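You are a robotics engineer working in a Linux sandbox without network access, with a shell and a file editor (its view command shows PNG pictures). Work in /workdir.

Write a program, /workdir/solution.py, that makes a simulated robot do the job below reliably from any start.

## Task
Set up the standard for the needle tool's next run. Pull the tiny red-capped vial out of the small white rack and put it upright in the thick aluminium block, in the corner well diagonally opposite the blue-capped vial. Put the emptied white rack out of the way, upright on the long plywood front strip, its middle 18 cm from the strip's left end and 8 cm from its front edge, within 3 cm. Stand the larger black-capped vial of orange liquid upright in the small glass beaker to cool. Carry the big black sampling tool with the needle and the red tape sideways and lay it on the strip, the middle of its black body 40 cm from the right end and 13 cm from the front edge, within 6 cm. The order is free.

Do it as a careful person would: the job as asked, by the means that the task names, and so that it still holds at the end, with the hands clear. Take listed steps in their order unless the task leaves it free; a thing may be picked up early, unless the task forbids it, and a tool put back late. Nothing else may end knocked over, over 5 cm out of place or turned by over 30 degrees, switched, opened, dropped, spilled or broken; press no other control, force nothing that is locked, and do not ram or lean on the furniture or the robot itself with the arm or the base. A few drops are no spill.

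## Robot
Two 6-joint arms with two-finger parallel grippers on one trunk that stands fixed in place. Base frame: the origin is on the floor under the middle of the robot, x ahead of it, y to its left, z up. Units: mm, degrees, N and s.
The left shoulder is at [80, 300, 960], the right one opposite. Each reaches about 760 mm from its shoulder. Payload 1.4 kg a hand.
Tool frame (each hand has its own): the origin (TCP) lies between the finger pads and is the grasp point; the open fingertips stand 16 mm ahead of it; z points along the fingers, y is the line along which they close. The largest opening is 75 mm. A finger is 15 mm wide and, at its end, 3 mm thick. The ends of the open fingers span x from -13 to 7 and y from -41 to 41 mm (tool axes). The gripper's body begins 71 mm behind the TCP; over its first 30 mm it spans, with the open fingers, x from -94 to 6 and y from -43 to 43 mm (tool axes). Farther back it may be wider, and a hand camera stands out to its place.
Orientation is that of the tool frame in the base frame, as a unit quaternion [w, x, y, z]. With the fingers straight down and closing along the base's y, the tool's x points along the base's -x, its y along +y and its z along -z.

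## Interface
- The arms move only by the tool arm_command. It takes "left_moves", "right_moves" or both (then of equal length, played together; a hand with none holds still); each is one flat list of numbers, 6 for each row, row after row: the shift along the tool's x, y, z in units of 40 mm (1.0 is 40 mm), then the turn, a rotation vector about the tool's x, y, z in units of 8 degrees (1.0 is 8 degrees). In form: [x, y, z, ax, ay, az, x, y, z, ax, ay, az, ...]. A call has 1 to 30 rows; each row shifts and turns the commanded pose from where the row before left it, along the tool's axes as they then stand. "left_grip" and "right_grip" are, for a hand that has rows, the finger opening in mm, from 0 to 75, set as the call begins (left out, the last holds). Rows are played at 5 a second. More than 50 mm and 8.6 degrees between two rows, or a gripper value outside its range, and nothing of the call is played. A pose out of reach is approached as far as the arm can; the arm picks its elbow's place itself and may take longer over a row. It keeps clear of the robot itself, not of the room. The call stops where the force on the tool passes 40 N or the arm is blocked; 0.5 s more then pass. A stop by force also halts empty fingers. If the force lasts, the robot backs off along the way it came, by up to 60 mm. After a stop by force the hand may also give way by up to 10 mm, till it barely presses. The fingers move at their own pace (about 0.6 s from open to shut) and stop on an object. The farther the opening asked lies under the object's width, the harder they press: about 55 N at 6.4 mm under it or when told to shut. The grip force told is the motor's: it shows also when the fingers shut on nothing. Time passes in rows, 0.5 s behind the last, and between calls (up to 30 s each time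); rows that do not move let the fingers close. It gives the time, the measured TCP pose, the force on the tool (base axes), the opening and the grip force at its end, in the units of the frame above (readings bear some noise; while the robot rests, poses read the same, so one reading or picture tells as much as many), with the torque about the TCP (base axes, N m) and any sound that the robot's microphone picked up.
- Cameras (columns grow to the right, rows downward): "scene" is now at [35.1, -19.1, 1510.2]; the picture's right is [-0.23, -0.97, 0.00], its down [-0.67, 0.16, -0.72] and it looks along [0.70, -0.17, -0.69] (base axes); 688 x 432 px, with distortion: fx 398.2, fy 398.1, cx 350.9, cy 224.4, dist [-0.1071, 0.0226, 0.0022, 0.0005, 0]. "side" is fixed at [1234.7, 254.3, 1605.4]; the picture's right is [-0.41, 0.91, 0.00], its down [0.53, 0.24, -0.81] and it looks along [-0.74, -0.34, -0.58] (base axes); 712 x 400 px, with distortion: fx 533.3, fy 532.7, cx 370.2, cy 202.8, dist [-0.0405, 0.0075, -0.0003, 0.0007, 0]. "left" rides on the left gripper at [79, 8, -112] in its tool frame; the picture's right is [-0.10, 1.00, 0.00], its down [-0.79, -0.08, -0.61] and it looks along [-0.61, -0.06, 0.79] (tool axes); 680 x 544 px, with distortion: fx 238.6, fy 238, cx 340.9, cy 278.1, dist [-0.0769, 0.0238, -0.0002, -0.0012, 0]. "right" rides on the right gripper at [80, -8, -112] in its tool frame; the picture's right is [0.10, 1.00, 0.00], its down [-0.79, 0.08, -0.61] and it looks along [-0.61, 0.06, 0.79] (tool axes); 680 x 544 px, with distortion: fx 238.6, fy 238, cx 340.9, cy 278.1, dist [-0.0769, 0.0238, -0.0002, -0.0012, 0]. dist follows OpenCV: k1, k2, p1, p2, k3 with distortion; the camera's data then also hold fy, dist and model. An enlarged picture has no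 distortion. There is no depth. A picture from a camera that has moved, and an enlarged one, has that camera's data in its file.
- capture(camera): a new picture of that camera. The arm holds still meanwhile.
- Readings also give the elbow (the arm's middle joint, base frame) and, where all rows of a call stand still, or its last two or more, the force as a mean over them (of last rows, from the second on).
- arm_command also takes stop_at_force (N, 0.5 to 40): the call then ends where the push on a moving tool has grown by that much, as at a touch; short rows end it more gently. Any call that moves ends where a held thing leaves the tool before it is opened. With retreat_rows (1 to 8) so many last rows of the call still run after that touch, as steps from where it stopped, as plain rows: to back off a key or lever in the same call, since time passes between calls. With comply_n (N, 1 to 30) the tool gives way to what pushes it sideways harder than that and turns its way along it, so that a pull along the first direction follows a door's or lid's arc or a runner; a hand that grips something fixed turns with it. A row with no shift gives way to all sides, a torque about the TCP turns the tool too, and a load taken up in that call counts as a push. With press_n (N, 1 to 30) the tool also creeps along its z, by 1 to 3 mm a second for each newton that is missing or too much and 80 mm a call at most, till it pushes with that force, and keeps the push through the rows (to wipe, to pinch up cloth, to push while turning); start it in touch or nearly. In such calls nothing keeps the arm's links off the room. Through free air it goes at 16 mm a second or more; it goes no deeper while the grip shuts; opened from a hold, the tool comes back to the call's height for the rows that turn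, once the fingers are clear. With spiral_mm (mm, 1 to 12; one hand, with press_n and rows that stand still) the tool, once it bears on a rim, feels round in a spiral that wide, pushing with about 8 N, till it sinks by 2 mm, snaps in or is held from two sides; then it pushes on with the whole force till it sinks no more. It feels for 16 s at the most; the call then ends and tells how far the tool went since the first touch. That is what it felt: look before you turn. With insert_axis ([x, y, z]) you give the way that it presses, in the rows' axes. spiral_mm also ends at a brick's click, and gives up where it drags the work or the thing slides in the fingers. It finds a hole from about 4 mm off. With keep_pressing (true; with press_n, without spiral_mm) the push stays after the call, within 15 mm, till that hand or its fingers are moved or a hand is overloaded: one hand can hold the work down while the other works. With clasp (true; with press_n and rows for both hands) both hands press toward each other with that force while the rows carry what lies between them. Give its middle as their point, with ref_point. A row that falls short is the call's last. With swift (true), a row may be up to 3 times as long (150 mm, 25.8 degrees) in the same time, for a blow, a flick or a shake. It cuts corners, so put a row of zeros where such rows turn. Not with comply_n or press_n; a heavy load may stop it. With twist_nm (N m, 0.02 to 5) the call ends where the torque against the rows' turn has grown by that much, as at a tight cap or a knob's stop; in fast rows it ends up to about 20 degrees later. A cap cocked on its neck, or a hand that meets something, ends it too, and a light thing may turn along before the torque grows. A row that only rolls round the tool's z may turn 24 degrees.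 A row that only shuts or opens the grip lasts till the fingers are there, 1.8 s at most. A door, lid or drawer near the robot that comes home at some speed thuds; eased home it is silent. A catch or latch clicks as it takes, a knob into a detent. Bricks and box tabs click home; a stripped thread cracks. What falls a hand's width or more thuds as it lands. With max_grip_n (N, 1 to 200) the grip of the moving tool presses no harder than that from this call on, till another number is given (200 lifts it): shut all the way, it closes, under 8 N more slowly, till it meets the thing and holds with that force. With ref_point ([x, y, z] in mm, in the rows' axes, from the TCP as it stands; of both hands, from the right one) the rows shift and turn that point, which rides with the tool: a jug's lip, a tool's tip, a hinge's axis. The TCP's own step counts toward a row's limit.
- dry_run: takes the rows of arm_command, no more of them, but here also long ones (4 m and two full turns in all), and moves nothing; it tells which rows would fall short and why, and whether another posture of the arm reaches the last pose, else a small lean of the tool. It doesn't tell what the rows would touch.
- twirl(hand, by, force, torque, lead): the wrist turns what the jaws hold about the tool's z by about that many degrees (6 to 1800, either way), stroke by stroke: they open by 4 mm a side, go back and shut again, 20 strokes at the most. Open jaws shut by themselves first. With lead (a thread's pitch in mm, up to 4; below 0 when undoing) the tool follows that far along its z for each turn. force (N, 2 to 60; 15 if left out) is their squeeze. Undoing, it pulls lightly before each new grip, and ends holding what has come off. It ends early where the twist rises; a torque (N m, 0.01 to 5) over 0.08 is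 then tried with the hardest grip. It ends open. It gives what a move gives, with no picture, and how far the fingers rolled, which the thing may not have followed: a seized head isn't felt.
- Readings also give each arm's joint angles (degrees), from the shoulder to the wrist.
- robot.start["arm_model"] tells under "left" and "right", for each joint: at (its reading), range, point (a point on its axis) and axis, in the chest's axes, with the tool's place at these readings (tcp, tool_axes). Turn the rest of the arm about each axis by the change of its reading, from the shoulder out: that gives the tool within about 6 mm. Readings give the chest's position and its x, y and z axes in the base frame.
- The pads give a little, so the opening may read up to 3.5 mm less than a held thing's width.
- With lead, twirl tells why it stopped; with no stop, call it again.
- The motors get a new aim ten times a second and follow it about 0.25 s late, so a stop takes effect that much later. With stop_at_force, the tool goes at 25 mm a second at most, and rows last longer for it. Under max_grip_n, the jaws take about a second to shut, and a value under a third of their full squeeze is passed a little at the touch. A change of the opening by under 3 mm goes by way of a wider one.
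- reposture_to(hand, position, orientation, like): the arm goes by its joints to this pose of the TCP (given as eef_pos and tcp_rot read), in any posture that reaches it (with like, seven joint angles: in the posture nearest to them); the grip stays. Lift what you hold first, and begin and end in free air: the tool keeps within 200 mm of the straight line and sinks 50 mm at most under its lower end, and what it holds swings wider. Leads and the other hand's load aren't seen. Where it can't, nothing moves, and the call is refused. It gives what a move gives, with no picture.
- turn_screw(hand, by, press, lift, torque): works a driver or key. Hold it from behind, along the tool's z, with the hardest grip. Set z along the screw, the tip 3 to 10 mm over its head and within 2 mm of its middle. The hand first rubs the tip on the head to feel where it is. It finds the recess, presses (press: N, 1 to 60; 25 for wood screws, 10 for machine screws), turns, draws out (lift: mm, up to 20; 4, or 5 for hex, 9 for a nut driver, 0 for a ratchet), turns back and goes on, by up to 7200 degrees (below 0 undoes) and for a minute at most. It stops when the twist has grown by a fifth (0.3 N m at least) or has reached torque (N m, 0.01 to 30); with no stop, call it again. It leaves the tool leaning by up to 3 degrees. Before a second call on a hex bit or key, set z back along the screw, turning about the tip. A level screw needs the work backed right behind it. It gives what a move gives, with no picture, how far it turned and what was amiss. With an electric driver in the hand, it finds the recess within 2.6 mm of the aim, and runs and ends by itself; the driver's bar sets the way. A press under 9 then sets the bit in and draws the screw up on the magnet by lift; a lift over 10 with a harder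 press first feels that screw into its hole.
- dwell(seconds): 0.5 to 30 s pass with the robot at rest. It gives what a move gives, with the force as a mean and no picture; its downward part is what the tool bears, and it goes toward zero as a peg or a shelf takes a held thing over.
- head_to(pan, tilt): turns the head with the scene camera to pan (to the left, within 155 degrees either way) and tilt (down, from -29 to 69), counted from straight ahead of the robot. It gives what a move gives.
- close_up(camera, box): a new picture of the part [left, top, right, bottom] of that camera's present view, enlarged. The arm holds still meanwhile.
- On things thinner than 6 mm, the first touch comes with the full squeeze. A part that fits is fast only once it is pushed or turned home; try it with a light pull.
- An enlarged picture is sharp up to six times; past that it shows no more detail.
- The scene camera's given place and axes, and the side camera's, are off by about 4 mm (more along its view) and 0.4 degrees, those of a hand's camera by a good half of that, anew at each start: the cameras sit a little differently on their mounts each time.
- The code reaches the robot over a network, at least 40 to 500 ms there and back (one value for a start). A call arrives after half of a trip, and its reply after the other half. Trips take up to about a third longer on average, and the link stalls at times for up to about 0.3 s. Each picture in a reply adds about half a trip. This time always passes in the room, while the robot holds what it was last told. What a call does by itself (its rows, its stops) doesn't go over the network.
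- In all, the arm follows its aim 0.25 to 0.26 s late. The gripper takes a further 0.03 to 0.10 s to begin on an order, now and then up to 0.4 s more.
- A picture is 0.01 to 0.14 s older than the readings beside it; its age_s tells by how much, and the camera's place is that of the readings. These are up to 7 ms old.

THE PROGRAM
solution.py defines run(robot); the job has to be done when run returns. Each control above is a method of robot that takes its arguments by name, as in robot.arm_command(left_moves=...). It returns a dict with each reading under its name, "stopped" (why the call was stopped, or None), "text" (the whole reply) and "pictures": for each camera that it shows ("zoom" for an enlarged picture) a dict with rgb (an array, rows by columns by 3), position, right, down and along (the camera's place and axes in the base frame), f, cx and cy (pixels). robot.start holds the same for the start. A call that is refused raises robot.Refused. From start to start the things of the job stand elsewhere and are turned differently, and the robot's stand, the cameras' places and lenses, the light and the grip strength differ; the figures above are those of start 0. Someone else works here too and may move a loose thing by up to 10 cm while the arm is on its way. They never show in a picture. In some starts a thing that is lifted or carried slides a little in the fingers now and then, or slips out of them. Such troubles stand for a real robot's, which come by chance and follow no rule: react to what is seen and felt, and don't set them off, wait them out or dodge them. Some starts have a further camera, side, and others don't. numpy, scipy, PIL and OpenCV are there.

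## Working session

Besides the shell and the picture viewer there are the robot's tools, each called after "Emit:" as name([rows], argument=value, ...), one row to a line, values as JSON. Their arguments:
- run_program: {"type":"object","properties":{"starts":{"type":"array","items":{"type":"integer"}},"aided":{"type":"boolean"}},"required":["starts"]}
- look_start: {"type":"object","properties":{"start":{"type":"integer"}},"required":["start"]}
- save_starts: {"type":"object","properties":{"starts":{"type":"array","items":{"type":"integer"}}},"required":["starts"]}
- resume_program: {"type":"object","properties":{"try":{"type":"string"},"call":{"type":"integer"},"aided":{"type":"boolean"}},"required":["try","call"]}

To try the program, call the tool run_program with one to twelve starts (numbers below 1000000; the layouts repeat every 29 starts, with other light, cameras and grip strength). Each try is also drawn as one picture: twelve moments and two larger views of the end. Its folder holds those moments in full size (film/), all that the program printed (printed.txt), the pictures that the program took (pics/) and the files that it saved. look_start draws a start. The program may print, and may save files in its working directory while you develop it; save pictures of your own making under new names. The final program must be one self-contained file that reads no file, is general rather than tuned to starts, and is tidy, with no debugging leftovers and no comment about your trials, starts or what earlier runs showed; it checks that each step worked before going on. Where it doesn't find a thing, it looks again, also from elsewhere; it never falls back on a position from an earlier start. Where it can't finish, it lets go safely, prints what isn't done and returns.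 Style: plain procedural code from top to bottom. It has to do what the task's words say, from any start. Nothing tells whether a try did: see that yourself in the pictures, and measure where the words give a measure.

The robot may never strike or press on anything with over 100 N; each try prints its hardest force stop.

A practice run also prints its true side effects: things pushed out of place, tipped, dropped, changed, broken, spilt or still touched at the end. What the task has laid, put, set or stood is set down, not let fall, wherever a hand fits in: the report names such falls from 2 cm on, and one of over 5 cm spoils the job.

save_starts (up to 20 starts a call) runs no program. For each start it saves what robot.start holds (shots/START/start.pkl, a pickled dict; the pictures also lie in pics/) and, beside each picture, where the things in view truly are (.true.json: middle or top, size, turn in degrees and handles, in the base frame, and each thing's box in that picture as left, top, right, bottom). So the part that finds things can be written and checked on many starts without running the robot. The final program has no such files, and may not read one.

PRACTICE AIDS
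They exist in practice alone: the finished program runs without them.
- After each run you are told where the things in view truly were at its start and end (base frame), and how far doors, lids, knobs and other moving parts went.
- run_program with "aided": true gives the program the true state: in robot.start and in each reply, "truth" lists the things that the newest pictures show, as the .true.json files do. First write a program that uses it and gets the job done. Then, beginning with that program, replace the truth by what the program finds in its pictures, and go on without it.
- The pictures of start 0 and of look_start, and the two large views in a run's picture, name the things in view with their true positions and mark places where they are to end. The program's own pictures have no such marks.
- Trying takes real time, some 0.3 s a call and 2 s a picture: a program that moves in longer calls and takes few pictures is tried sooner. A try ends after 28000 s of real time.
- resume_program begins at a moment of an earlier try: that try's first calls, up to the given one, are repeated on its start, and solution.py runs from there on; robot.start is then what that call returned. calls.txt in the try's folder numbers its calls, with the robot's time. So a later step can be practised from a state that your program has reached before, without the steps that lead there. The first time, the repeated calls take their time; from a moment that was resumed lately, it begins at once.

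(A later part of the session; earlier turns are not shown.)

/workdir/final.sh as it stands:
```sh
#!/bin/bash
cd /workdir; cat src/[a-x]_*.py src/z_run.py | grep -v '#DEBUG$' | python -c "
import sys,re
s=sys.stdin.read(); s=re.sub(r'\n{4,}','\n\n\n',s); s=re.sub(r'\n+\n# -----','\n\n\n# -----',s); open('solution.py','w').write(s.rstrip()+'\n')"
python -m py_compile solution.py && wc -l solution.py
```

Emit:
run_program(starts=[13,3,9,34,115,23,26,108,123,42,71,100], aided=true)

```text
start 13: the program ran to its end; ended at 374 s after 184 calls; force stops 0; side effects: none; picture: runs/043_start13/film.png
truly, at the start (base frame, mm): front right well of the vial block top [623.0, 45.0, 926.0], turned -90.0 degrees; reaction vial middle [530.0, 170.0, 942.0], turned -90.0 degrees; small beaker middle [522.0, 86.0, 944.0], turned -178.0 degrees; white vial rack middle [711.0, 211.0, 915.0], turned -90.0 degrees; plywood front strip top [621.0, -135.0, 907.0], turned -90.0 degrees; needle sampling tool middle [646.0, -307.0, 948.0], turned -4.0 degrees; reaction vial cap middle [530.0, 170.0, 975.0], turned -90.0 degrees; syringe plunger middle [597.0, -252.0, 931.0], slid to 0.0 (shut 0.0, open 30.0); solvent vial middle [634.0, -249.0, 961.0], turned -4.0 degrees; solvent vial cap middle [634.0, -243.0, 961.0], turned -4.0 degrees; solvent vial middle [687.0, -253.0, 961.0], turned -4.0 degrees; solvent vial cap middle [687.0, -247.0, 961.0], turned -4.0 degrees; sample vial middle [677.0, 135.0, 942.0], turned -90.0 degrees; aluminum vial block middle [650.0, 90.0, 927.0], turned -90.0 degrees; vial cap middle [677.0, 135.0, 958.0], turned -90.0 degrees
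truly, at the end (base frame, mm): red-capped standard vial middle [623.0, 45.0, 942.0], turned -129.0 degrees; front right well of the vial block top [623.0, 45.0, 926.0], turned -90.0 degrees; reaction vial middle [525.0, 84.0, 946.0], turned -99.0 degrees; small beaker middle [522.0, 86.0, 944.0], turned -178.0 degrees; white vial rack middle [565.0, 326.0, 915.0], turned -89.0 degrees; plywood front strip top [621.0, -135.0, 907.0], turned -90.0 degrees; needle sampling tool middle [595.0, -410.0, 948.0], turned 0.0 degrees; syringe plunger middle [543.0, -358.0, 931.0], slid to 0.0 (shut 0.0, open 30.0); solvent vial middle [579.0, -353.0, 961.0], turned -1.0 degrees
truly, parts that move: syringe plunger slides from 0 (shut) to 30 (open) mm: 0 at the start, 0 to 0 on the way, 0 at the end; heat knob turns from 0 (shut) to 270 (open) degrees: 0 at the start, 0 to 0 on the way, 0 at the end; hotplate power switch turns from -12 (shut) to 12 (open) degrees: 12 at the start, 12 to 12 on the way, 12 at the end; stir knob turns from 0 (shut) to 270 (open) degrees: 0 at the start, 0 to 0 on the way, 0 at the end; chromatograph power switch turns from -12 (shut) to 12 (open) degrees: 12 at the start, 12 to 12 on the way, 12 at the end
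Trouble with putting the emptied rack away: the rack is not where it was.
All is done.

start 3: the program ran to its end; ended at 422 s after 185 calls; force stops 0; side effects: none; picture: runs/043_start3/film.png
truly, at the start (base frame, mm): red-capped standard vial middle [682.0, 322.0, 926.0], turned -90.0 degrees; front right well of the vial block top [623.0, 95.0, 926.0], turned -90.0 degrees; reaction vial middle [530.0, 220.0, 942.0], turned -90.0 degrees; small beaker middle [521.0, 93.0, 944.0], turned -159.0 degrees; white vial rack middle [718.0, 304.0, 915.0], turned -90.0 degrees; plywood front strip top [621.0, -85.0, 907.0], turned -90.0 degrees; needle sampling tool middle [640.0, -211.0, 948.0], turned -2.0 degrees; reaction vial cap middle [530.0, 220.0, 975.0], turned -90.0 degrees; syringe plunger middle [589.0, -158.0, 931.0], slid to 0.0 (shut 0.0, open 30.0); solvent vial middle [626.0, -154.0, 961.0], turned -2.0 degrees; vial cap middle [682.0, 322.0, 942.0], turned -90.0 degrees; aluminum vial block middle [650.0, 140.0, 927.0], turned -90.0 degrees; sample vial middle [677.0, 185.0, 942.0], turned -90.0 degrees; solvent vial cap middle [626.0, -148.0, 961.0], turned -2.0 degrees; vial cap middle [677.0, 185.0, 958.0], turned -90.0 degrees; solvent vial middle [679.0, -156.0, 961.0], turned -2.0 degrees
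truly, at the end (base frame, mm): red-capped standard vial middle [623.0, 95.0, 942.0], turned -113.0 degrees; front right well of the vial block top [623.0, 95.0, 926.0], turned -90.0 degrees; reaction vial middle [520.0, 91.0, 946.0], turned -103.0 degrees; small beaker middle [520.0, 92.0, 944.0], turned -157.0 degrees; white vial rack middle [565.0, 372.0, 915.0], turned -89.0 degrees; plywood front strip top [621.0, -85.0, 907.0], turned -90.0 degrees; needle sampling tool middle [599.0, -355.0, 948.0], turned 0.0 degrees
truly, parts that move: syringe plunger slides from 0 (shut) to 30 (open) mm: 0 at the start, 0 to 0 on the way, 0 at the end; heat knob turns from 0 (shut) to 270 (open) degrees: 0 at the start, 0 to 0 on the way, 0 at the end; hotplate power switch turns from -12 (shut) to 12 (open) degrees: 12 at the start, 12 to 12 on the way, 12 at the end; stir knob turns from 0 (shut) to 270 (open) degrees: 0 at the start, 0 to 0 on the way, 0 at the end
All is done.

start 9: the program ran to its end; ended at 425 s after 179 calls; force stops 0; side effects: none; picture: runs/043_start9/film.png
truly, at the start (base frame, mm): red-capped standard vial middle [569.0, 438.0, 926.0], turned -90.0 degrees; front right well of the vial block top [573.0, 95.0, 926.0], turned -90.0 degrees; reaction vial middle [480.0, 220.0, 942.0], turned -90.0 degrees; small beaker middle [506.0, 163.0, 944.0], turned -91.0 degrees; white vial rack middle [605.0, 420.0, 915.0], turned -90.0 degrees; plywood front strip top [571.0, -85.0, 907.0], turned -90.0 degrees; needle sampling tool middle [637.0, -151.0, 948.0], turned -4.0 degrees; syringe plunger middle [589.0, -96.0, 931.0], slid to 0.0 (shut 0.0, open 30.0); vial cap middle [569.0, 438.0, 942.0], turned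 -90.0 degrees; solvent vial middle [625.0, -93.0, 961.0], turned -4.0 degrees; lab wipe cloth middle [603.0, 748.0, 872.0]; solvent vial cap middle [626.0, -87.0, 961.0], turned -4.0 degrees; solvent vial middle [678.0, -97.0, 961.0], turned -4.0 degrees; reaction vial cap middle [480.0, 220.0, 975.0], turned -90.0 degrees
truly, at the end (base frame, mm): red-capped standard vial middle [574.0, 95.0, 942.0], turned -83.0 degrees; front right well of the vial block top [573.0, 95.0, 926.0], turned -90.0 degrees; reaction vial middle [512.0, 161.0, 946.0], turned -52.0 degrees; small beaker middle [506.0, 163.0, 944.0], turned -91.0 degrees; white vial rack middle [522.0, 369.0, 915.0], turned -90.0 degrees; plywood front strip top [571.0, -85.0, 907.0], turned -90.0 degrees; needle sampling tool middle [550.0, -344.0, 948.0], turned 0.0 degrees; syringe plunger middle [497.0, -293.0, 931.0], slid to 0.0 (shut 0.0, open 30.0); solvent vial middle [535.0, -288.0, 961.0], turned 0.0 degrees
truly, parts that move: syringe plunger slides from 0 (shut) to 30 (open) mm: 0 at the start, 0 to 0 on the way, 0 at the end; chromatograph power switch turns from -12 (shut) to 12 (open) degrees: 12 at the start, 12 to 12 on the way, 12 at the end; heat knob turns from 0 (shut) to 270 (open) degrees: 0 at the start, 0 to 0 on the way, 0 at the end; hotplate power switch turns from -12 (shut) to 12 (open) degrees: 12 at the start, 12 to 12 on the way, 12 at the end
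All is done.

start 34: the program ran to its end; ended at 400 s after 171 calls; force stops 0; side effects: none; picture: runs/043_start34/film.png
truly, at the start (base frame, mm): front right well of the vial block top [523.0, 95.0, 926.0], turned -90.0 degrees; reaction vial middle [430.0, 220.0, 942.0], turned -90.0 degrees; small beaker middle [450.0, 75.0, 944.0], turned -52.0 degrees; white vial rack middle [648.0, 327.0, 915.0], turned -90.0 degrees; plywood front strip top [521.0, -85.0, 907.0], turned -90.0 degrees; needle sampling tool middle [528.0, -214.0, 948.0], turned -2.0 degrees; reaction vial cap middle [430.0, 220.0, 975.0], turned -90.0 degrees; syringe plunger middle [477.0, -161.0, 931.0], slid to 0.0 (shut 0.0, open 30.0); solvent vial middle [514.0, -157.0, 961.0], turned -2.0 degrees; aluminum vial block middle [550.0, 140.0, 927.0], turned -90.0 degrees; solvent vial cap middle [514.0, -151.0, 961.0], turned -2.0 degrees; sample vial middle [577.0, 185.0, 942.0], turned -90.0 degrees; vial cap middle [577.0, 185.0, 958.0], turned -90.0 degrees; solvent vial middle [567.0, -159.0, 961.0], turned -2.0 degrees; solvent vial cap middle [567.0, -152.0, 961.0], turned -2.0 degrees
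truly, at the end (base frame, mm): red-capped standard vial middle [524.0, 94.0, 942.0], turned -167.0 degrees; front right well of the vial block top [523.0, 95.0, 926.0], turned -90.0 degrees; reaction vial middle [455.0, 70.0, 946.0], turned -108.0 degrees; small beaker middle [450.0, 75.0, 944.0], turned -52.0 degrees; white vial rack middle [485.0, 365.0, 915.0], turned -91.0 degrees; plywood front strip top [521.0, -85.0, 907.0], turned -90.0 degrees; needle sampling tool middle [497.0, -342.0, 948.0], turned 0.0 degrees; syringe plunger middle [445.0, -291.0, 931.0], slid to 0.0 (shut 0.0, open 30.0); solvent vial middle [483.0, -286.0, 961.0], turned 0.0 degrees; lab wipe cloth middle [553.0, 748.0, 872.0]; solvent vial cap middle [483.0, -279.0, 961.0], turned 0.0 degrees; solvent vial middle [536.0, -286.0, 961.0], turned 0.0 degrees
truly, parts that move: syringe plunger slides from 0 (shut) to 30 (open) mm: 0 at the start, 0 to 0 on the way, 0 at the end; hotplate power switch turns from -12 (shut) to 12 (open) degrees: 12 at the start, 12 to 12 on the way, 12 at the end; heat knob turns from 0 (shut) to 270 (open) degrees: 0 at the start, 0 to 0 on the way, 0 at the end; stir knob turns from 0 (shut) to 270 (open) degrees: 0 at the start, 0 to 0 on the way, 0 at the end; chromatograph power switch turns from -12 (shut) to 12 (open) degrees: 12 at the start, 12 to 12 on the way, 12 at the end
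All is done.

start 115: the program ran to its end; ended at 313 s after 157 calls; force stops 0; side effects: none; picture: runs/043_start115/film.png
truly, at the start (base frame, mm): red-capped standard vial middle [467.0, 293.0, 926.0], turned -90.0 degrees; front right well of the vial block top [573.0, 95.0, 926.0], turned -90.0 degrees; reaction vial middle [480.0, 220.0, 942.0], turned -90.0 degrees; small beaker middle [503.0, 149.0, 944.0], turned 157.0 degrees; white vial rack middle [503.0, 275.0, 915.0], turned -90.0 degrees; plywood front strip top [571.0, -85.0, 907.0], turned -90.0 degrees; needle sampling tool middle [567.0, -144.0, 948.0], turned 0.0 degrees; vial cap middle [467.0, 293.0, 942.0], turned -90.0 degrees; reaction vial cap middle [480.0, 220.0, 975.0], turned -90.0 degrees; syringe plunger middle [514.0, -93.0, 931.0], slid to 0.0 (shut 0.0, open 30.0); solvent vial middle [550.0, -87.0, 961.0], turned 0.0 degrees; aluminum vial block middle [600.0, 140.0, 927.0], turned -90.0 degrees; sample vial middle [627.0, 185.0, 942.0], turned -90.0 degrees; vial cap middle [627.0, 185.0, 958.0], turned -90.0 degrees; solvent vial cap middle [550.0, -81.0, 961.0], turned 0.0 degrees; solvent vial middle [603.0, -87.0, 961.0], turned 0.0 degrees
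truly, at the end (base frame, mm): front right well of the vial block top [573.0, 95.0, 926.0], turned -90.0 degrees; reaction vial middle [506.0, 146.0, 946.0], turned -91.0 degrees; small beaker middle [503.0, 149.0, 944.0], turned 157.0 degrees; white vial rack middle [521.0, 371.0, 915.0], turned -90.0 degrees; plywood front strip top [571.0, -85.0, 907.0], turned -90.0 degrees; needle sampling tool middle [544.0, -350.0, 948.0], turned 0.0 degrees; syringe plunger middle [492.0, -298.0, 931.0], slid to -0.0 (shut 0.0, open 30.0); solvent vial middle [528.0, -294.0, 961.0], turned 0.0 degrees
truly, parts that move: syringe plunger slides from 0 (shut) to 30 (open) mm: 0 at the start, 0 to 0 on the way, -0 at the end; hotplate power switch turns from -12 (shut) to 12 (open) degrees: 12 at the start, 12 to 12 on the way, 12 at the end
All is done.

start 23: the program ran to its end; ended at 325 s after 167 calls; force stops 0; side effects: none; picture: runs/043_start23/film.png
truly, at the start (base frame, mm): red-capped standard vial middle [686.0, 367.0, 926.0], turned -90.0 degrees; front right well of the vial block top [623.0, 95.0, 926.0], turned -90.0 degrees; reaction vial middle [530.0, 220.0, 942.0], turned -90.0 degrees; small beaker middle [545.0, 148.0, 944.0], turned -98.0 degrees; white vial rack middle [722.0, 349.0, 915.0], turned -90.0 degrees; plywood front strip top [621.0, -85.0, 907.0], turned -90.0 degrees; needle sampling tool middle [610.0, -154.0, 948.0], turned 177.0 degrees; solvent vial cap middle [570.0, -215.0, 961.0], turned 177.0 degrees; solvent vial middle [570.0, -209.0, 961.0], turned 177.0 degrees; solvent vial cap middle [623.0, -218.0, 961.0], turned 177.0 degrees; solvent vial middle [623.0, -211.0, 961.0], turned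 177.0 degrees; lab wipe cloth middle [653.0, 748.0, 872.0]
truly, at the end (base frame, mm): red-capped standard vial middle [623.0, 95.0, 942.0], turned -95.0 degrees; front right well of the vial block top [623.0, 95.0, 926.0], turned -90.0 degrees; reaction vial middle [544.0, 148.0, 946.0], turned -76.0 degrees; small beaker middle [545.0, 148.0, 944.0], turned -98.0 degrees; white vial rack middle [570.0, 365.0, 915.0], turned -90.0 degrees; plywood front strip top [621.0, -85.0, 907.0], turned -90.0 degrees; needle sampling tool middle [636.0, -291.0, 948.0], turned -180.0 degrees; solvent vial cap middle [600.0, -354.0, 961.0], turned -179.0 degrees
truly, parts that move: hotplate power switch turns from -12 (shut) to 12 (open) degrees: 12 at the start, 12 to 12 on the way, 12 at the end; heat knob turns from 0 (shut) to 270 (open) degrees: 0 at the start, 0 to 0 on the way, 0 at the end; chromatograph power switch turns from -12 (shut) to 12 (open) degrees: 12 at the start, 12 to 12 on the way, 12 at the end; stir knob turns from 0 (shut) to 270 (open) degrees: 0 at the start, 0 to 0 on the way, 0 at the end
All is done.

start 26: the program ran to its end; ended at 327 s after 165 calls; force stops 0; side effects: none; picture: runs/043_start26/film.png
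truly, at the start (base frame, mm): red-capped standard vial middle [639.0, 310.0, 926.0], turned -90.0 degrees; front right well of the vial block top [623.0, 95.0, 926.0], turned -90.0 degrees; reaction vial middle [530.0, 220.0, 942.0], turned -90.0 degrees; small beaker middle [537.0, 71.0, 944.0], turned 174.0 degrees; white vial rack middle [675.0, 292.0, 915.0], turned -90.0 degrees; plywood front strip top [621.0, -85.0, 907.0], turned -90.0 degrees; needle sampling tool middle [629.0, -223.0, 948.0], turned -160.0 degrees; reaction vial cap middle [530.0, 220.0, 975.0], turned -90.0 degrees; solvent vial middle [614.0, -289.0, 961.0], turned -160.0 degrees; solvent vial cap middle [616.0, -295.0, 961.0], turned -160.0 degrees; vial cap middle [639.0, 310.0, 942.0], turned -90.0 degrees; solvent vial middle [664.0, -271.0, 961.0], turned -160.0 degrees; solvent vial cap middle [666.0, -277.0, 961.0], turned -160.0 degrees; aluminum vial block middle [650.0, 140.0, 927.0], turned -90.0 degrees; sample vial middle [677.0, 185.0, 942.0], turned -90.0 degrees; vial cap middle [677.0, 185.0, 958.0], turned -90.0 degrees
truly, at the end (base frame, mm): red-capped standard vial middle [623.0, 96.0, 942.0], turned -147.0 degrees; front right well of the vial block top [623.0, 95.0, 926.0], turned -90.0 degrees; reaction vial middle [538.0, 69.0, 946.0], turned -106.0 degrees; small beaker middle [537.0, 71.0, 944.0], turned 175.0 degrees; white vial rack middle [568.0, 370.0, 915.0], turned -90.0 degrees; plywood front strip top [621.0, -85.0, 907.0], turned -90.0 degrees; needle sampling tool middle [634.0, -301.0, 948.0], turned 180.0 degrees; solvent vial cap middle [596.0, -363.0, 961.0], turned 180.0 degrees; solvent vial middle [597.0, -357.0, 961.0], turned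 180.0 degrees
truly, parts that move: hotplate power switch turns from -12 (shut) to 12 (open) degrees: 12 at the start, 12 to 12 on the way, 12 at the end; syringe plunger slides from 0 (shut) to 30 (open) mm: 0 at the start, 0 to 0 on the way, 0 at the end; heat knob turns from 0 (shut) to 270 (open) degrees: 0 at the start, 0 to 0 on the way, 0 at the end; stir knob turns from 0 (shut) to 270 (open) degrees: 0 at the start, 0 to 0 on the way, 0 at the end
All is done.

start 108: the program ran to its end; ended at 343 s after 167 calls; force stops 0; side effects: none; picture: runs/043_start108/film.png
truly, at the start (base frame, mm): red-capped standard vial middle [475.0, 342.0, 926.0], turned -90.0 degrees; front right well of the vial block top [573.0, 95.0, 926.0], turned -90.0 degrees; reaction vial middle [480.0, 220.0, 942.0], turned -90.0 degrees; small beaker middle [509.0, 98.0, 944.0], turned 72.0 degrees; white vial rack middle [511.0, 324.0, 915.0], turned -90.0 degrees; plywood front strip top [571.0, -85.0, 907.0], turned -90.0 degrees; needle sampling tool middle [553.0, -209.0, 948.0], turned 170.0 degrees; solvent vial cap middle [506.0, -265.0, 961.0], turned 170.0 degrees; solvent vial middle [507.0, -258.0, 961.0], turned 170.0 degrees; solvent vial cap middle [558.0, -274.0, 961.0], turned 170.0 degrees; solvent vial middle [559.0, -268.0, 961.0], turned 170.0 degrees; vial cap middle [475.0, 342.0, 942.0], turned -90.0 degrees; lab wipe cloth middle [603.0, 748.0, 872.0]; reaction vial cap middle [480.0, 220.0, 975.0], turned -90.0 degrees
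truly, at the end (base frame, mm): red-capped standard vial middle [574.0, 94.0, 942.0], turned -120.0 degrees; front right well of the vial block top [573.0, 95.0, 926.0], turned -90.0 degrees; reaction vial middle [510.0, 97.0, 946.0], turned -103.0 degrees; small beaker middle [509.0, 98.0, 944.0], turned 73.0 degrees; white vial rack middle [522.0, 367.0, 915.0], turned -90.0 degrees; plywood front strip top [571.0, -85.0, 907.0], turned -90.0 degrees; needle sampling tool middle [593.0, -294.0, 948.0], turned 179.0 degrees; solvent vial cap middle [555.0, -356.0, 961.0], turned 179.0 degrees; solvent vial middle [555.0, -350.0, 961.0], turned 179.0 degrees; solvent vial cap middle [608.0, -357.0, 961.0], turned 179.0 degrees
truly, parts that move: hotplate power switch turns from -12 (shut) to 12 (open) degrees: 12 at the start, 12 to 12 on the way, 12 at the end; stir knob turns from 0 (shut) to 270 (open) degrees: 0 at the start, 0 to 0 on the way, 0 at the end; syringe plunger slides from 0 (shut) to 30 (open) mm: 0 at the start, 0 to 0 on the way, 0 at the end
All is done.

start 123: the program ran to its end; ended at 367 s after 171 calls; force stops 0; side effects: none; picture: runs/043_start123/film.png
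truly, at the start (base frame, mm): red-capped standard vial middle [566.0, 361.0, 926.0], turned -90.0 degrees; front right well of the vial block top [623.0, 45.0, 926.0], turned -90.0 degrees; reaction vial middle [530.0, 170.0, 942.0], turned -90.0 degrees; small beaker middle [534.0, 104.0, 944.0], turned 108.0 degrees; white vial rack middle [602.0, 343.0, 915.0], turned -90.0 degrees; plywood front strip top [621.0, -135.0, 907.0], turned -90.0 degrees; needle sampling tool middle [679.0, -214.0, 948.0], turned -172.0 degrees; solvent vial middle [651.0, -275.0, 961.0], turned -172.0 degrees; solvent vial cap middle [652.0, -282.0, 961.0], turned -172.0 degrees; solvent vial middle [703.0, -268.0, 961.0], turned -172.0 degrees; solvent vial cap middle [704.0, -274.0, 961.0], turned -172.0 degrees; syringe plunger middle [738.0, -258.0, 931.0], slid to 0.0 (shut 0.0, open 30.0); vial cap middle [566.0, 361.0, 942.0], turned -90.0 degrees; lab wipe cloth middle [653.0, 698.0, 872.0]
truly, at the end (base frame, mm): red-capped standard vial middle [623.0, 45.0, 942.0], turned -101.0 degrees; front right well of the vial block top [623.0, 45.0, 926.0], turned -90.0 degrees; reaction vial middle [533.0, 106.0, 946.0], turned -48.0 degrees; small beaker middle [534.0, 103.0, 944.0], turned 109.0 degrees; white vial rack middle [568.0, 321.0, 915.0], turned -90.0 degrees; plywood front strip top [621.0, -135.0, 907.0], turned -90.0 degrees; needle sampling tool middle [640.0, -351.0, 948.0], turned -180.0 degrees; solvent vial cap middle [603.0, -414.0, 961.0], turned -179.0 degrees; solvent vial middle [603.0, -408.0, 961.0], turned -179.0 degrees
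truly, parts that move: syringe plunger slides from 0 (shut) to 30 (open) mm: 0 at the start, 0 to 0 on the way, 0 at the end; hotplate power switch turns from -12 (shut) to 12 (open) degrees: 12 at the start, 12 to 12 on the way, 12 at the end; heat knob turns from 0 (shut) to 270 (open) degrees: 0 at the start, 0 to 0 on the way, 0 at the end
All is done.

start 42: the program ran to its end; ended at 425 s after 188 calls; force stops 0; side effects: none; picture: runs/043_start42/film.png
truly, at the start (base frame, mm): front right well of the vial block top [623.0, 45.0, 926.0], turned -90.0 degrees; reaction vial middle [530.0, 170.0, 942.0], turned -90.0 degrees; small beaker middle [522.0, 86.0, 944.0], turned -178.0 degrees; white vial rack middle [711.0, 211.0, 915.0], turned -90.0 degrees; plywood front strip top [621.0, -135.0, 907.0], turned -90.0 degrees; needle sampling tool middle [646.0, -307.0, 948.0], turned -4.0 degrees; reaction vial cap middle [530.0, 170.0, 975.0], turned -90.0 degrees; syringe plunger middle [597.0, -252.0, 931.0], slid to 0.0 (shut 0.0, open 30.0); solvent vial middle [634.0, -249.0, 961.0], turned -4.0 degrees; solvent vial cap middle [634.0, -243.0, 961.0], turned -4.0 degrees; solvent vial middle [687.0, -253.0, 961.0], turned -4.0 degrees; solvent vial cap middle [687.0, -247.0, 961.0], turned -4.0 degrees; sample vial middle [677.0, 135.0, 942.0], turned -90.0 degrees; aluminum vial block middle [650.0, 90.0, 927.0], turned -90.0 degrees; vial cap middle [677.0, 135.0, 958.0], turned -90.0 degrees
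truly, at the end (base frame, mm): red-capped standard vial middle [623.0, 45.0, 942.0], turned -129.0 degrees; front right well of the vial block top [623.0, 45.0, 926.0], turned -90.0 degrees; reaction vial middle [525.0, 85.0, 946.0], turned -99.0 degrees; small beaker middle [522.0, 86.0, 944.0], turned -178.0 degrees; white vial rack middle [566.0, 324.0, 915.0], turned -90.0 degrees; plywood front strip top [621.0, -135.0, 907.0], turned -90.0 degrees; needle sampling tool middle [596.0, -406.0, 948.0], turned -1.0 degrees; syringe plunger middle [545.0, -354.0, 931.0], slid to 0.0 (shut 0.0, open 30.0)
truly, parts that move: syringe plunger slides from 0 (shut) to 30 (open) mm: 0 at the start, 0 to 0 on the way, 0 at the end; hotplate power switch turns from -12 (shut) to 12 (open) degrees: 12 at the start, 12 to 12 on the way, 12 at the end; heat knob turns from 0 (shut) to 270 (open) degrees: 0 at the start, 0 to 0 on the way, 0 at the end; stir knob turns from 0 (shut) to 270 (open) degrees: 0 at the start, 0 to 0 on the way, 0 at the end
All is done.

start 71: the program ran to its end; ended at 331 s after 167 calls; force stops 0; side effects: none; picture: runs/043_start71/film.png
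truly, at the start (base frame, mm): red-capped standard vial middle [675.0, 229.0, 926.0], turned -90.0 degrees; front right well of the vial block top [623.0, 45.0, 926.0], turned -90.0 degrees; reaction vial middle [530.0, 170.0, 942.0], turned -90.0 degrees; small beaker middle [522.0, 86.0, 944.0], turned -178.0 degrees; white vial rack middle [711.0, 211.0, 915.0], turned -90.0 degrees; plywood front strip top [621.0, -135.0, 907.0], turned -90.0 degrees; needle sampling tool middle [646.0, -307.0, 948.0], turned -4.0 degrees; reaction vial cap middle [530.0, 170.0, 975.0], turned -90.0 degrees; syringe plunger middle [597.0, -252.0, 931.0], slid to 0.0 (shut 0.0, open 30.0); solvent vial middle [634.0, -249.0, 961.0], turned -4.0 degrees; solvent vial cap middle [634.0, -243.0, 961.0], turned -4.0 degrees; vial cap middle [675.0, 229.0, 942.0], turned -90.0 degrees; solvent vial middle [687.0, -253.0, 961.0], turned -4.0 degrees; solvent vial cap middle [687.0, -247.0, 961.0], turned -4.0 degrees; sample vial middle [677.0, 135.0, 942.0], turned -90.0 degrees; aluminum vial block middle [650.0, 90.0, 927.0], turned -90.0 degrees
truly, at the end (base frame, mm): red-capped standard vial middle [623.0, 45.0, 942.0], turned -127.0 degrees; front right well of the vial block top [623.0, 45.0, 926.0], turned -90.0 degrees; reaction vial middle [525.0, 86.0, 946.0], turned -99.0 degrees; small beaker middle [522.0, 86.0, 944.0], turned -178.0 degrees; white vial rack middle [571.0, 321.0, 915.0], turned -90.0 degrees; plywood front strip top [621.0, -135.0, 907.0], turned -90.0 degrees; needle sampling tool middle [599.0, -398.0, 948.0], turned -1.0 degrees; syringe plunger middle [547.0, -346.0, 931.0], slid to 0.0 (shut 0.0, open 30.0)
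truly, parts that move: syringe plunger slides from 0 (shut) to 30 (open) mm: 0 at the start, 0 to 0 on the way, 0 at the end; hotplate power switch turns from -12 (shut) to 12 (open) degrees: 12 at the start, 12 to 12 on the way, 12 at the end; heat knob turns from 0 (shut) to 270 (open) degrees: 0 at the start, 0 to 0 on the way, 0 at the end; stir knob turns from 0 (shut) to 270 (open) degrees: 0 at the start, 0 to 0 on the way, 0 at the end
All is done.

start 100: the program ran to its end; ended at 363 s after 165 calls; force stops 0; side effects: none; picture: runs/043_start100/film.png
truly, at the start (base frame, mm): red-capped standard vial middle [675.0, 229.0, 926.0], turned -90.0 degrees; front right well of the vial block top [623.0, 45.0, 926.0], turned -90.0 degrees; reaction vial middle [530.0, 170.0, 942.0], turned -90.0 degrees; small beaker middle [522.0, 86.0, 944.0], turned -178.0 degrees; white vial rack middle [711.0, 211.0, 915.0], turned -90.0 degrees; plywood front strip top [621.0, -135.0, 907.0], turned -90.0 degrees; needle sampling tool middle [646.0, -307.0, 948.0], turned -4.0 degrees; reaction vial cap middle [530.0, 170.0, 975.0], turned -90.0 degrees; syringe plunger middle [597.0, -252.0, 931.0], slid to 0.0 (shut 0.0, open 30.0); solvent vial middle [634.0, -249.0, 961.0], turned -4.0 degrees; solvent vial cap middle [634.0, -243.0, 961.0], turned -4.0 degrees; vial cap middle [675.0, 229.0, 942.0], turned -90.0 degrees; solvent vial middle [687.0, -253.0, 961.0], turned -4.0 degrees; solvent vial cap middle [687.0, -247.0, 961.0], turned -4.0 degrees; sample vial middle [677.0, 135.0, 942.0], turned -90.0 degrees; aluminum vial block middle [650.0, 90.0, 927.0], turned -90.0 degrees
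truly, at the end (base frame, mm): red-capped standard vial middle [624.0, 45.0, 942.0], turned -127.0 degrees; front right well of the vial block top [623.0, 45.0, 926.0], turned -90.0 degrees; reaction vial middle [526.0, 84.0, 946.0], turned -99.0 degrees; small beaker middle [522.0, 86.0, 944.0], turned -178.0 degrees; white vial rack middle [563.0, 328.0, 915.0], turned -90.0 degrees; plywood front strip top [621.0, -135.0, 907.0], turned -90.0 degrees; needle sampling tool middle [594.0, -415.0, 948.0], turned -1.0 degrees; syringe plunger middle [543.0, -363.0, 931.0], slid to 0.0 (shut 0.0, open 30.0); solvent vial middle [579.0, -358.0, 961.0], turned -1.0 degrees
truly, parts that move: syringe plunger slides from 0 (shut) to 30 (open) mm: 0 at the start, 0 to 0 on the way, 0 at the end; heat knob turns from 0 (shut) to 270 (open) degrees: 0 at the start, 0 to 0 on the way, 0 at the end; hotplate power switch turns from -12 (shut) to 12 (open) degrees: 12 at the start, 12 to 12 on the way, 12 at the end; stir knob turns from 0 (shut) to 270 (open) degrees: 0 at the start, 0 to 0 on the way, 0 at the end
All is done.
```

```bash
cd /workdir; for d in runs/043_start*; do echo "== $d: enters $(grep -c ' enter ' $d/log.txt) $(grep -E 'TROUBLE|STOP|AFRESH' $d/log.txt | cut -c1-100 | tr '\n' ';')"; grep -E " sight tool" $d/log.txt | cut -c1-110 | head -3; grep -E "MOVED small" $d/log.txt | cut -c1-120; done
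```

```text
== runs/043_start100: enters 1 
294 sight tool [15.5  6.4 -4.1] yaw 0.1 0.86 shift [15.5  6.4 -4.1]
301 sight tool [ 0.   3.  -0.3] yaw -0.0 0.61 shift [15.5  9.4 -4.5]
== runs/043_start108: enters 1 
277 sight tool [-6.2  1.1  0.1] yaw -0.3 0.80 shift [-6.2  1.1  0.1]
284 sight tool [ 0.  -0.6 -1. ] yaw 0.7 0.53 shift [-6.2  0.5 -0.9]
== runs/043_start115: enters 1 
251 sight tool [-4.   0.3  1.3] yaw -0.0 0.87 shift [-4.   0.3  1.3]
257 sight tool [0.  1.6 0.5] yaw -0.2 0.69 shift [-4.   1.8  1.8]
== runs/043_start123: enters 3 
302 sight tool [2.1 2.3 5.3] yaw -0.6 0.79 shift [2.1 2.3 5.3]
310 sight tool [ 0.   0.3 -1.5] yaw 1.1 0.45 shift [2.1 2.6 3.8]
114 MOVED small beaker [534.0, 104.0, 944.0] -> [534.0, 103.0, 944.0] 109.00 0
== runs/043_start13: enters 1 229 TROUBLE the rack is not where it was;
305 sight tool [ 4.7  3.9 -2.8] yaw -0.2 0.93 shift [ 4.7  3.9 -2.8]
314 sight tool [ 0.   1.4 -1.4] yaw 0.1 0.69 shift [ 4.7  5.2 -4.2]
== runs/043_start23: enters 1 
266 sight tool [-24.2   3.8  -3.6] yaw 0.2 0.81 shift [-24.2   3.8  -3.6]
272 sight tool [ 0.  -0.1 -0.3] yaw 0.2 0.53 shift [-24.2   3.7  -3.9]
== runs/043_start26: enters 1 
262 sight tool [ 6.  -8.4  4.6] yaw -0.2 0.81 shift [ 6.  -8.4  4.6]
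270 sight tool [ 0. -0. -2.] yaw 1.0 0.53 shift [ 6.  -8.4  2.6]
== runs/043_start3: enters 2 
313 sight tool [-11.1   4.1  -8.4] yaw -0.7 0.88 shift [-11.1   4.1  -8.4]
319 sight tool [ 0.  -0.7  0.7] yaw 0.2 0.54 shift [-11.1   3.3  -7.7]
345 sight tool [-1.3 -0.3 -1.3] yaw -0.3 0.86 shift [-12.4   3.   -9. ]
111 MOVED small beaker [521.0, 93.0, 944.0] -> [520.0, 92.0, 944.0] -157.00 0
== runs/043_start34: enters 1 
320 sight tool [-12.6   5.7  -0.3] yaw -0.1 0.87 shift [-12.6   5.7  -0.3]
330 sight tool [0.  0.9 0.3] yaw 0.0 0.66 shift [-12.6   6.6   0. ]
== runs/043_start42: enters 3 
356 sight tool [-5.1 11.9 -4.1] yaw -0.1 0.94 shift [-5.1 11.9 -4.1]
365 sight tool [ 0.   2.3 -1.2] yaw 0.1 0.62 shift [-5.1 14.2 -5.3]
== runs/043_start71: enters 2 
273 sight tool [-13.5  16.6  -4.9] yaw 0.0 0.95 shift [-13.5  16.6  -4.9]
278 sight tool [ 0.   3.6 -0.9] yaw 0.1 0.64 shift [-13.5  20.3  -5.9]
== runs/043_start9: enters 2 
336 sight tool [ 7.8 -0.9  7.1] yaw -0.2 0.86 shift [ 7.8 -0.9  7.1]
350 sight tool [0.  0.1 0.4] yaw -1.0 0.50 shift [ 7.8 -0.8  7.5]
```

```bash
cd /workdir; ./final.sh; cp solution.py old/final_2.py; rm -rf old/src_final_2; cp -r src old/src_final_2; awk 'length>120' solution.py; grep -n -E "DEBUG|DBG|say\(|truth|open\(|pickle|fault|tell\(|snap\(|FAULTS|ONLY" solution.py; python -m pyflakes solution.py 2>&1 | head; grep -n "#" solution.py | grep -v -- "-----"; python - <<'EOF'
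import ast,re
s=open('/workdir/solution.py').read(); t=ast.parse(s)
names=[n.name for n in t.body if isinstance(n,ast.FunctionDef)]
for n in t.body:
    if isinstance(n,ast.Assign):
        for x in ast.walk(n.targets[0]):
            if isinstance(x,ast.Name): names.append(x.id)
print('unused:',[n for n in names if len(re.findall(r'\b%s\b'%n,s))<2])
EOF
```

```text
1331 solution.py
python3.13: No module named pyflakes
161:# How closely the TCP is to be placed: ahead along the arm, aside and in height.
187:            # The robot rounds each row like this, which would add up to a drift if it were not followed here.
317:        # The tool may lie askew, so its long edges say nothing about the room.
406:# A thing has marks for the wide search: (colour, spot radius or 0 for an area, full contrast, weight, points),
407:# and convex parts whose outlines serve the exact fit: (colour, corners, which side of it counts).
408:# It counts as found where the search scores its likeness and the given share of its outline fits.
746:    # From close by, the tool's screw heads are seen too flatly to tell how far ahead they are.
761:        # The size of its faint floor is a poor gauge of height, so only the direction to it is used.
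785:# Outlines on the table as rounded boxes: middle (x, y), half sizes (x, y), rounding, and the top's height.
1070:# Offsets (ahead along the arm, aside) at which to feel for a hole.
1071:# The soft arm slips ahead as it presses, so they start short.
1326:    # The second pass makes sure that everything still holds at the end.
unused: []
```

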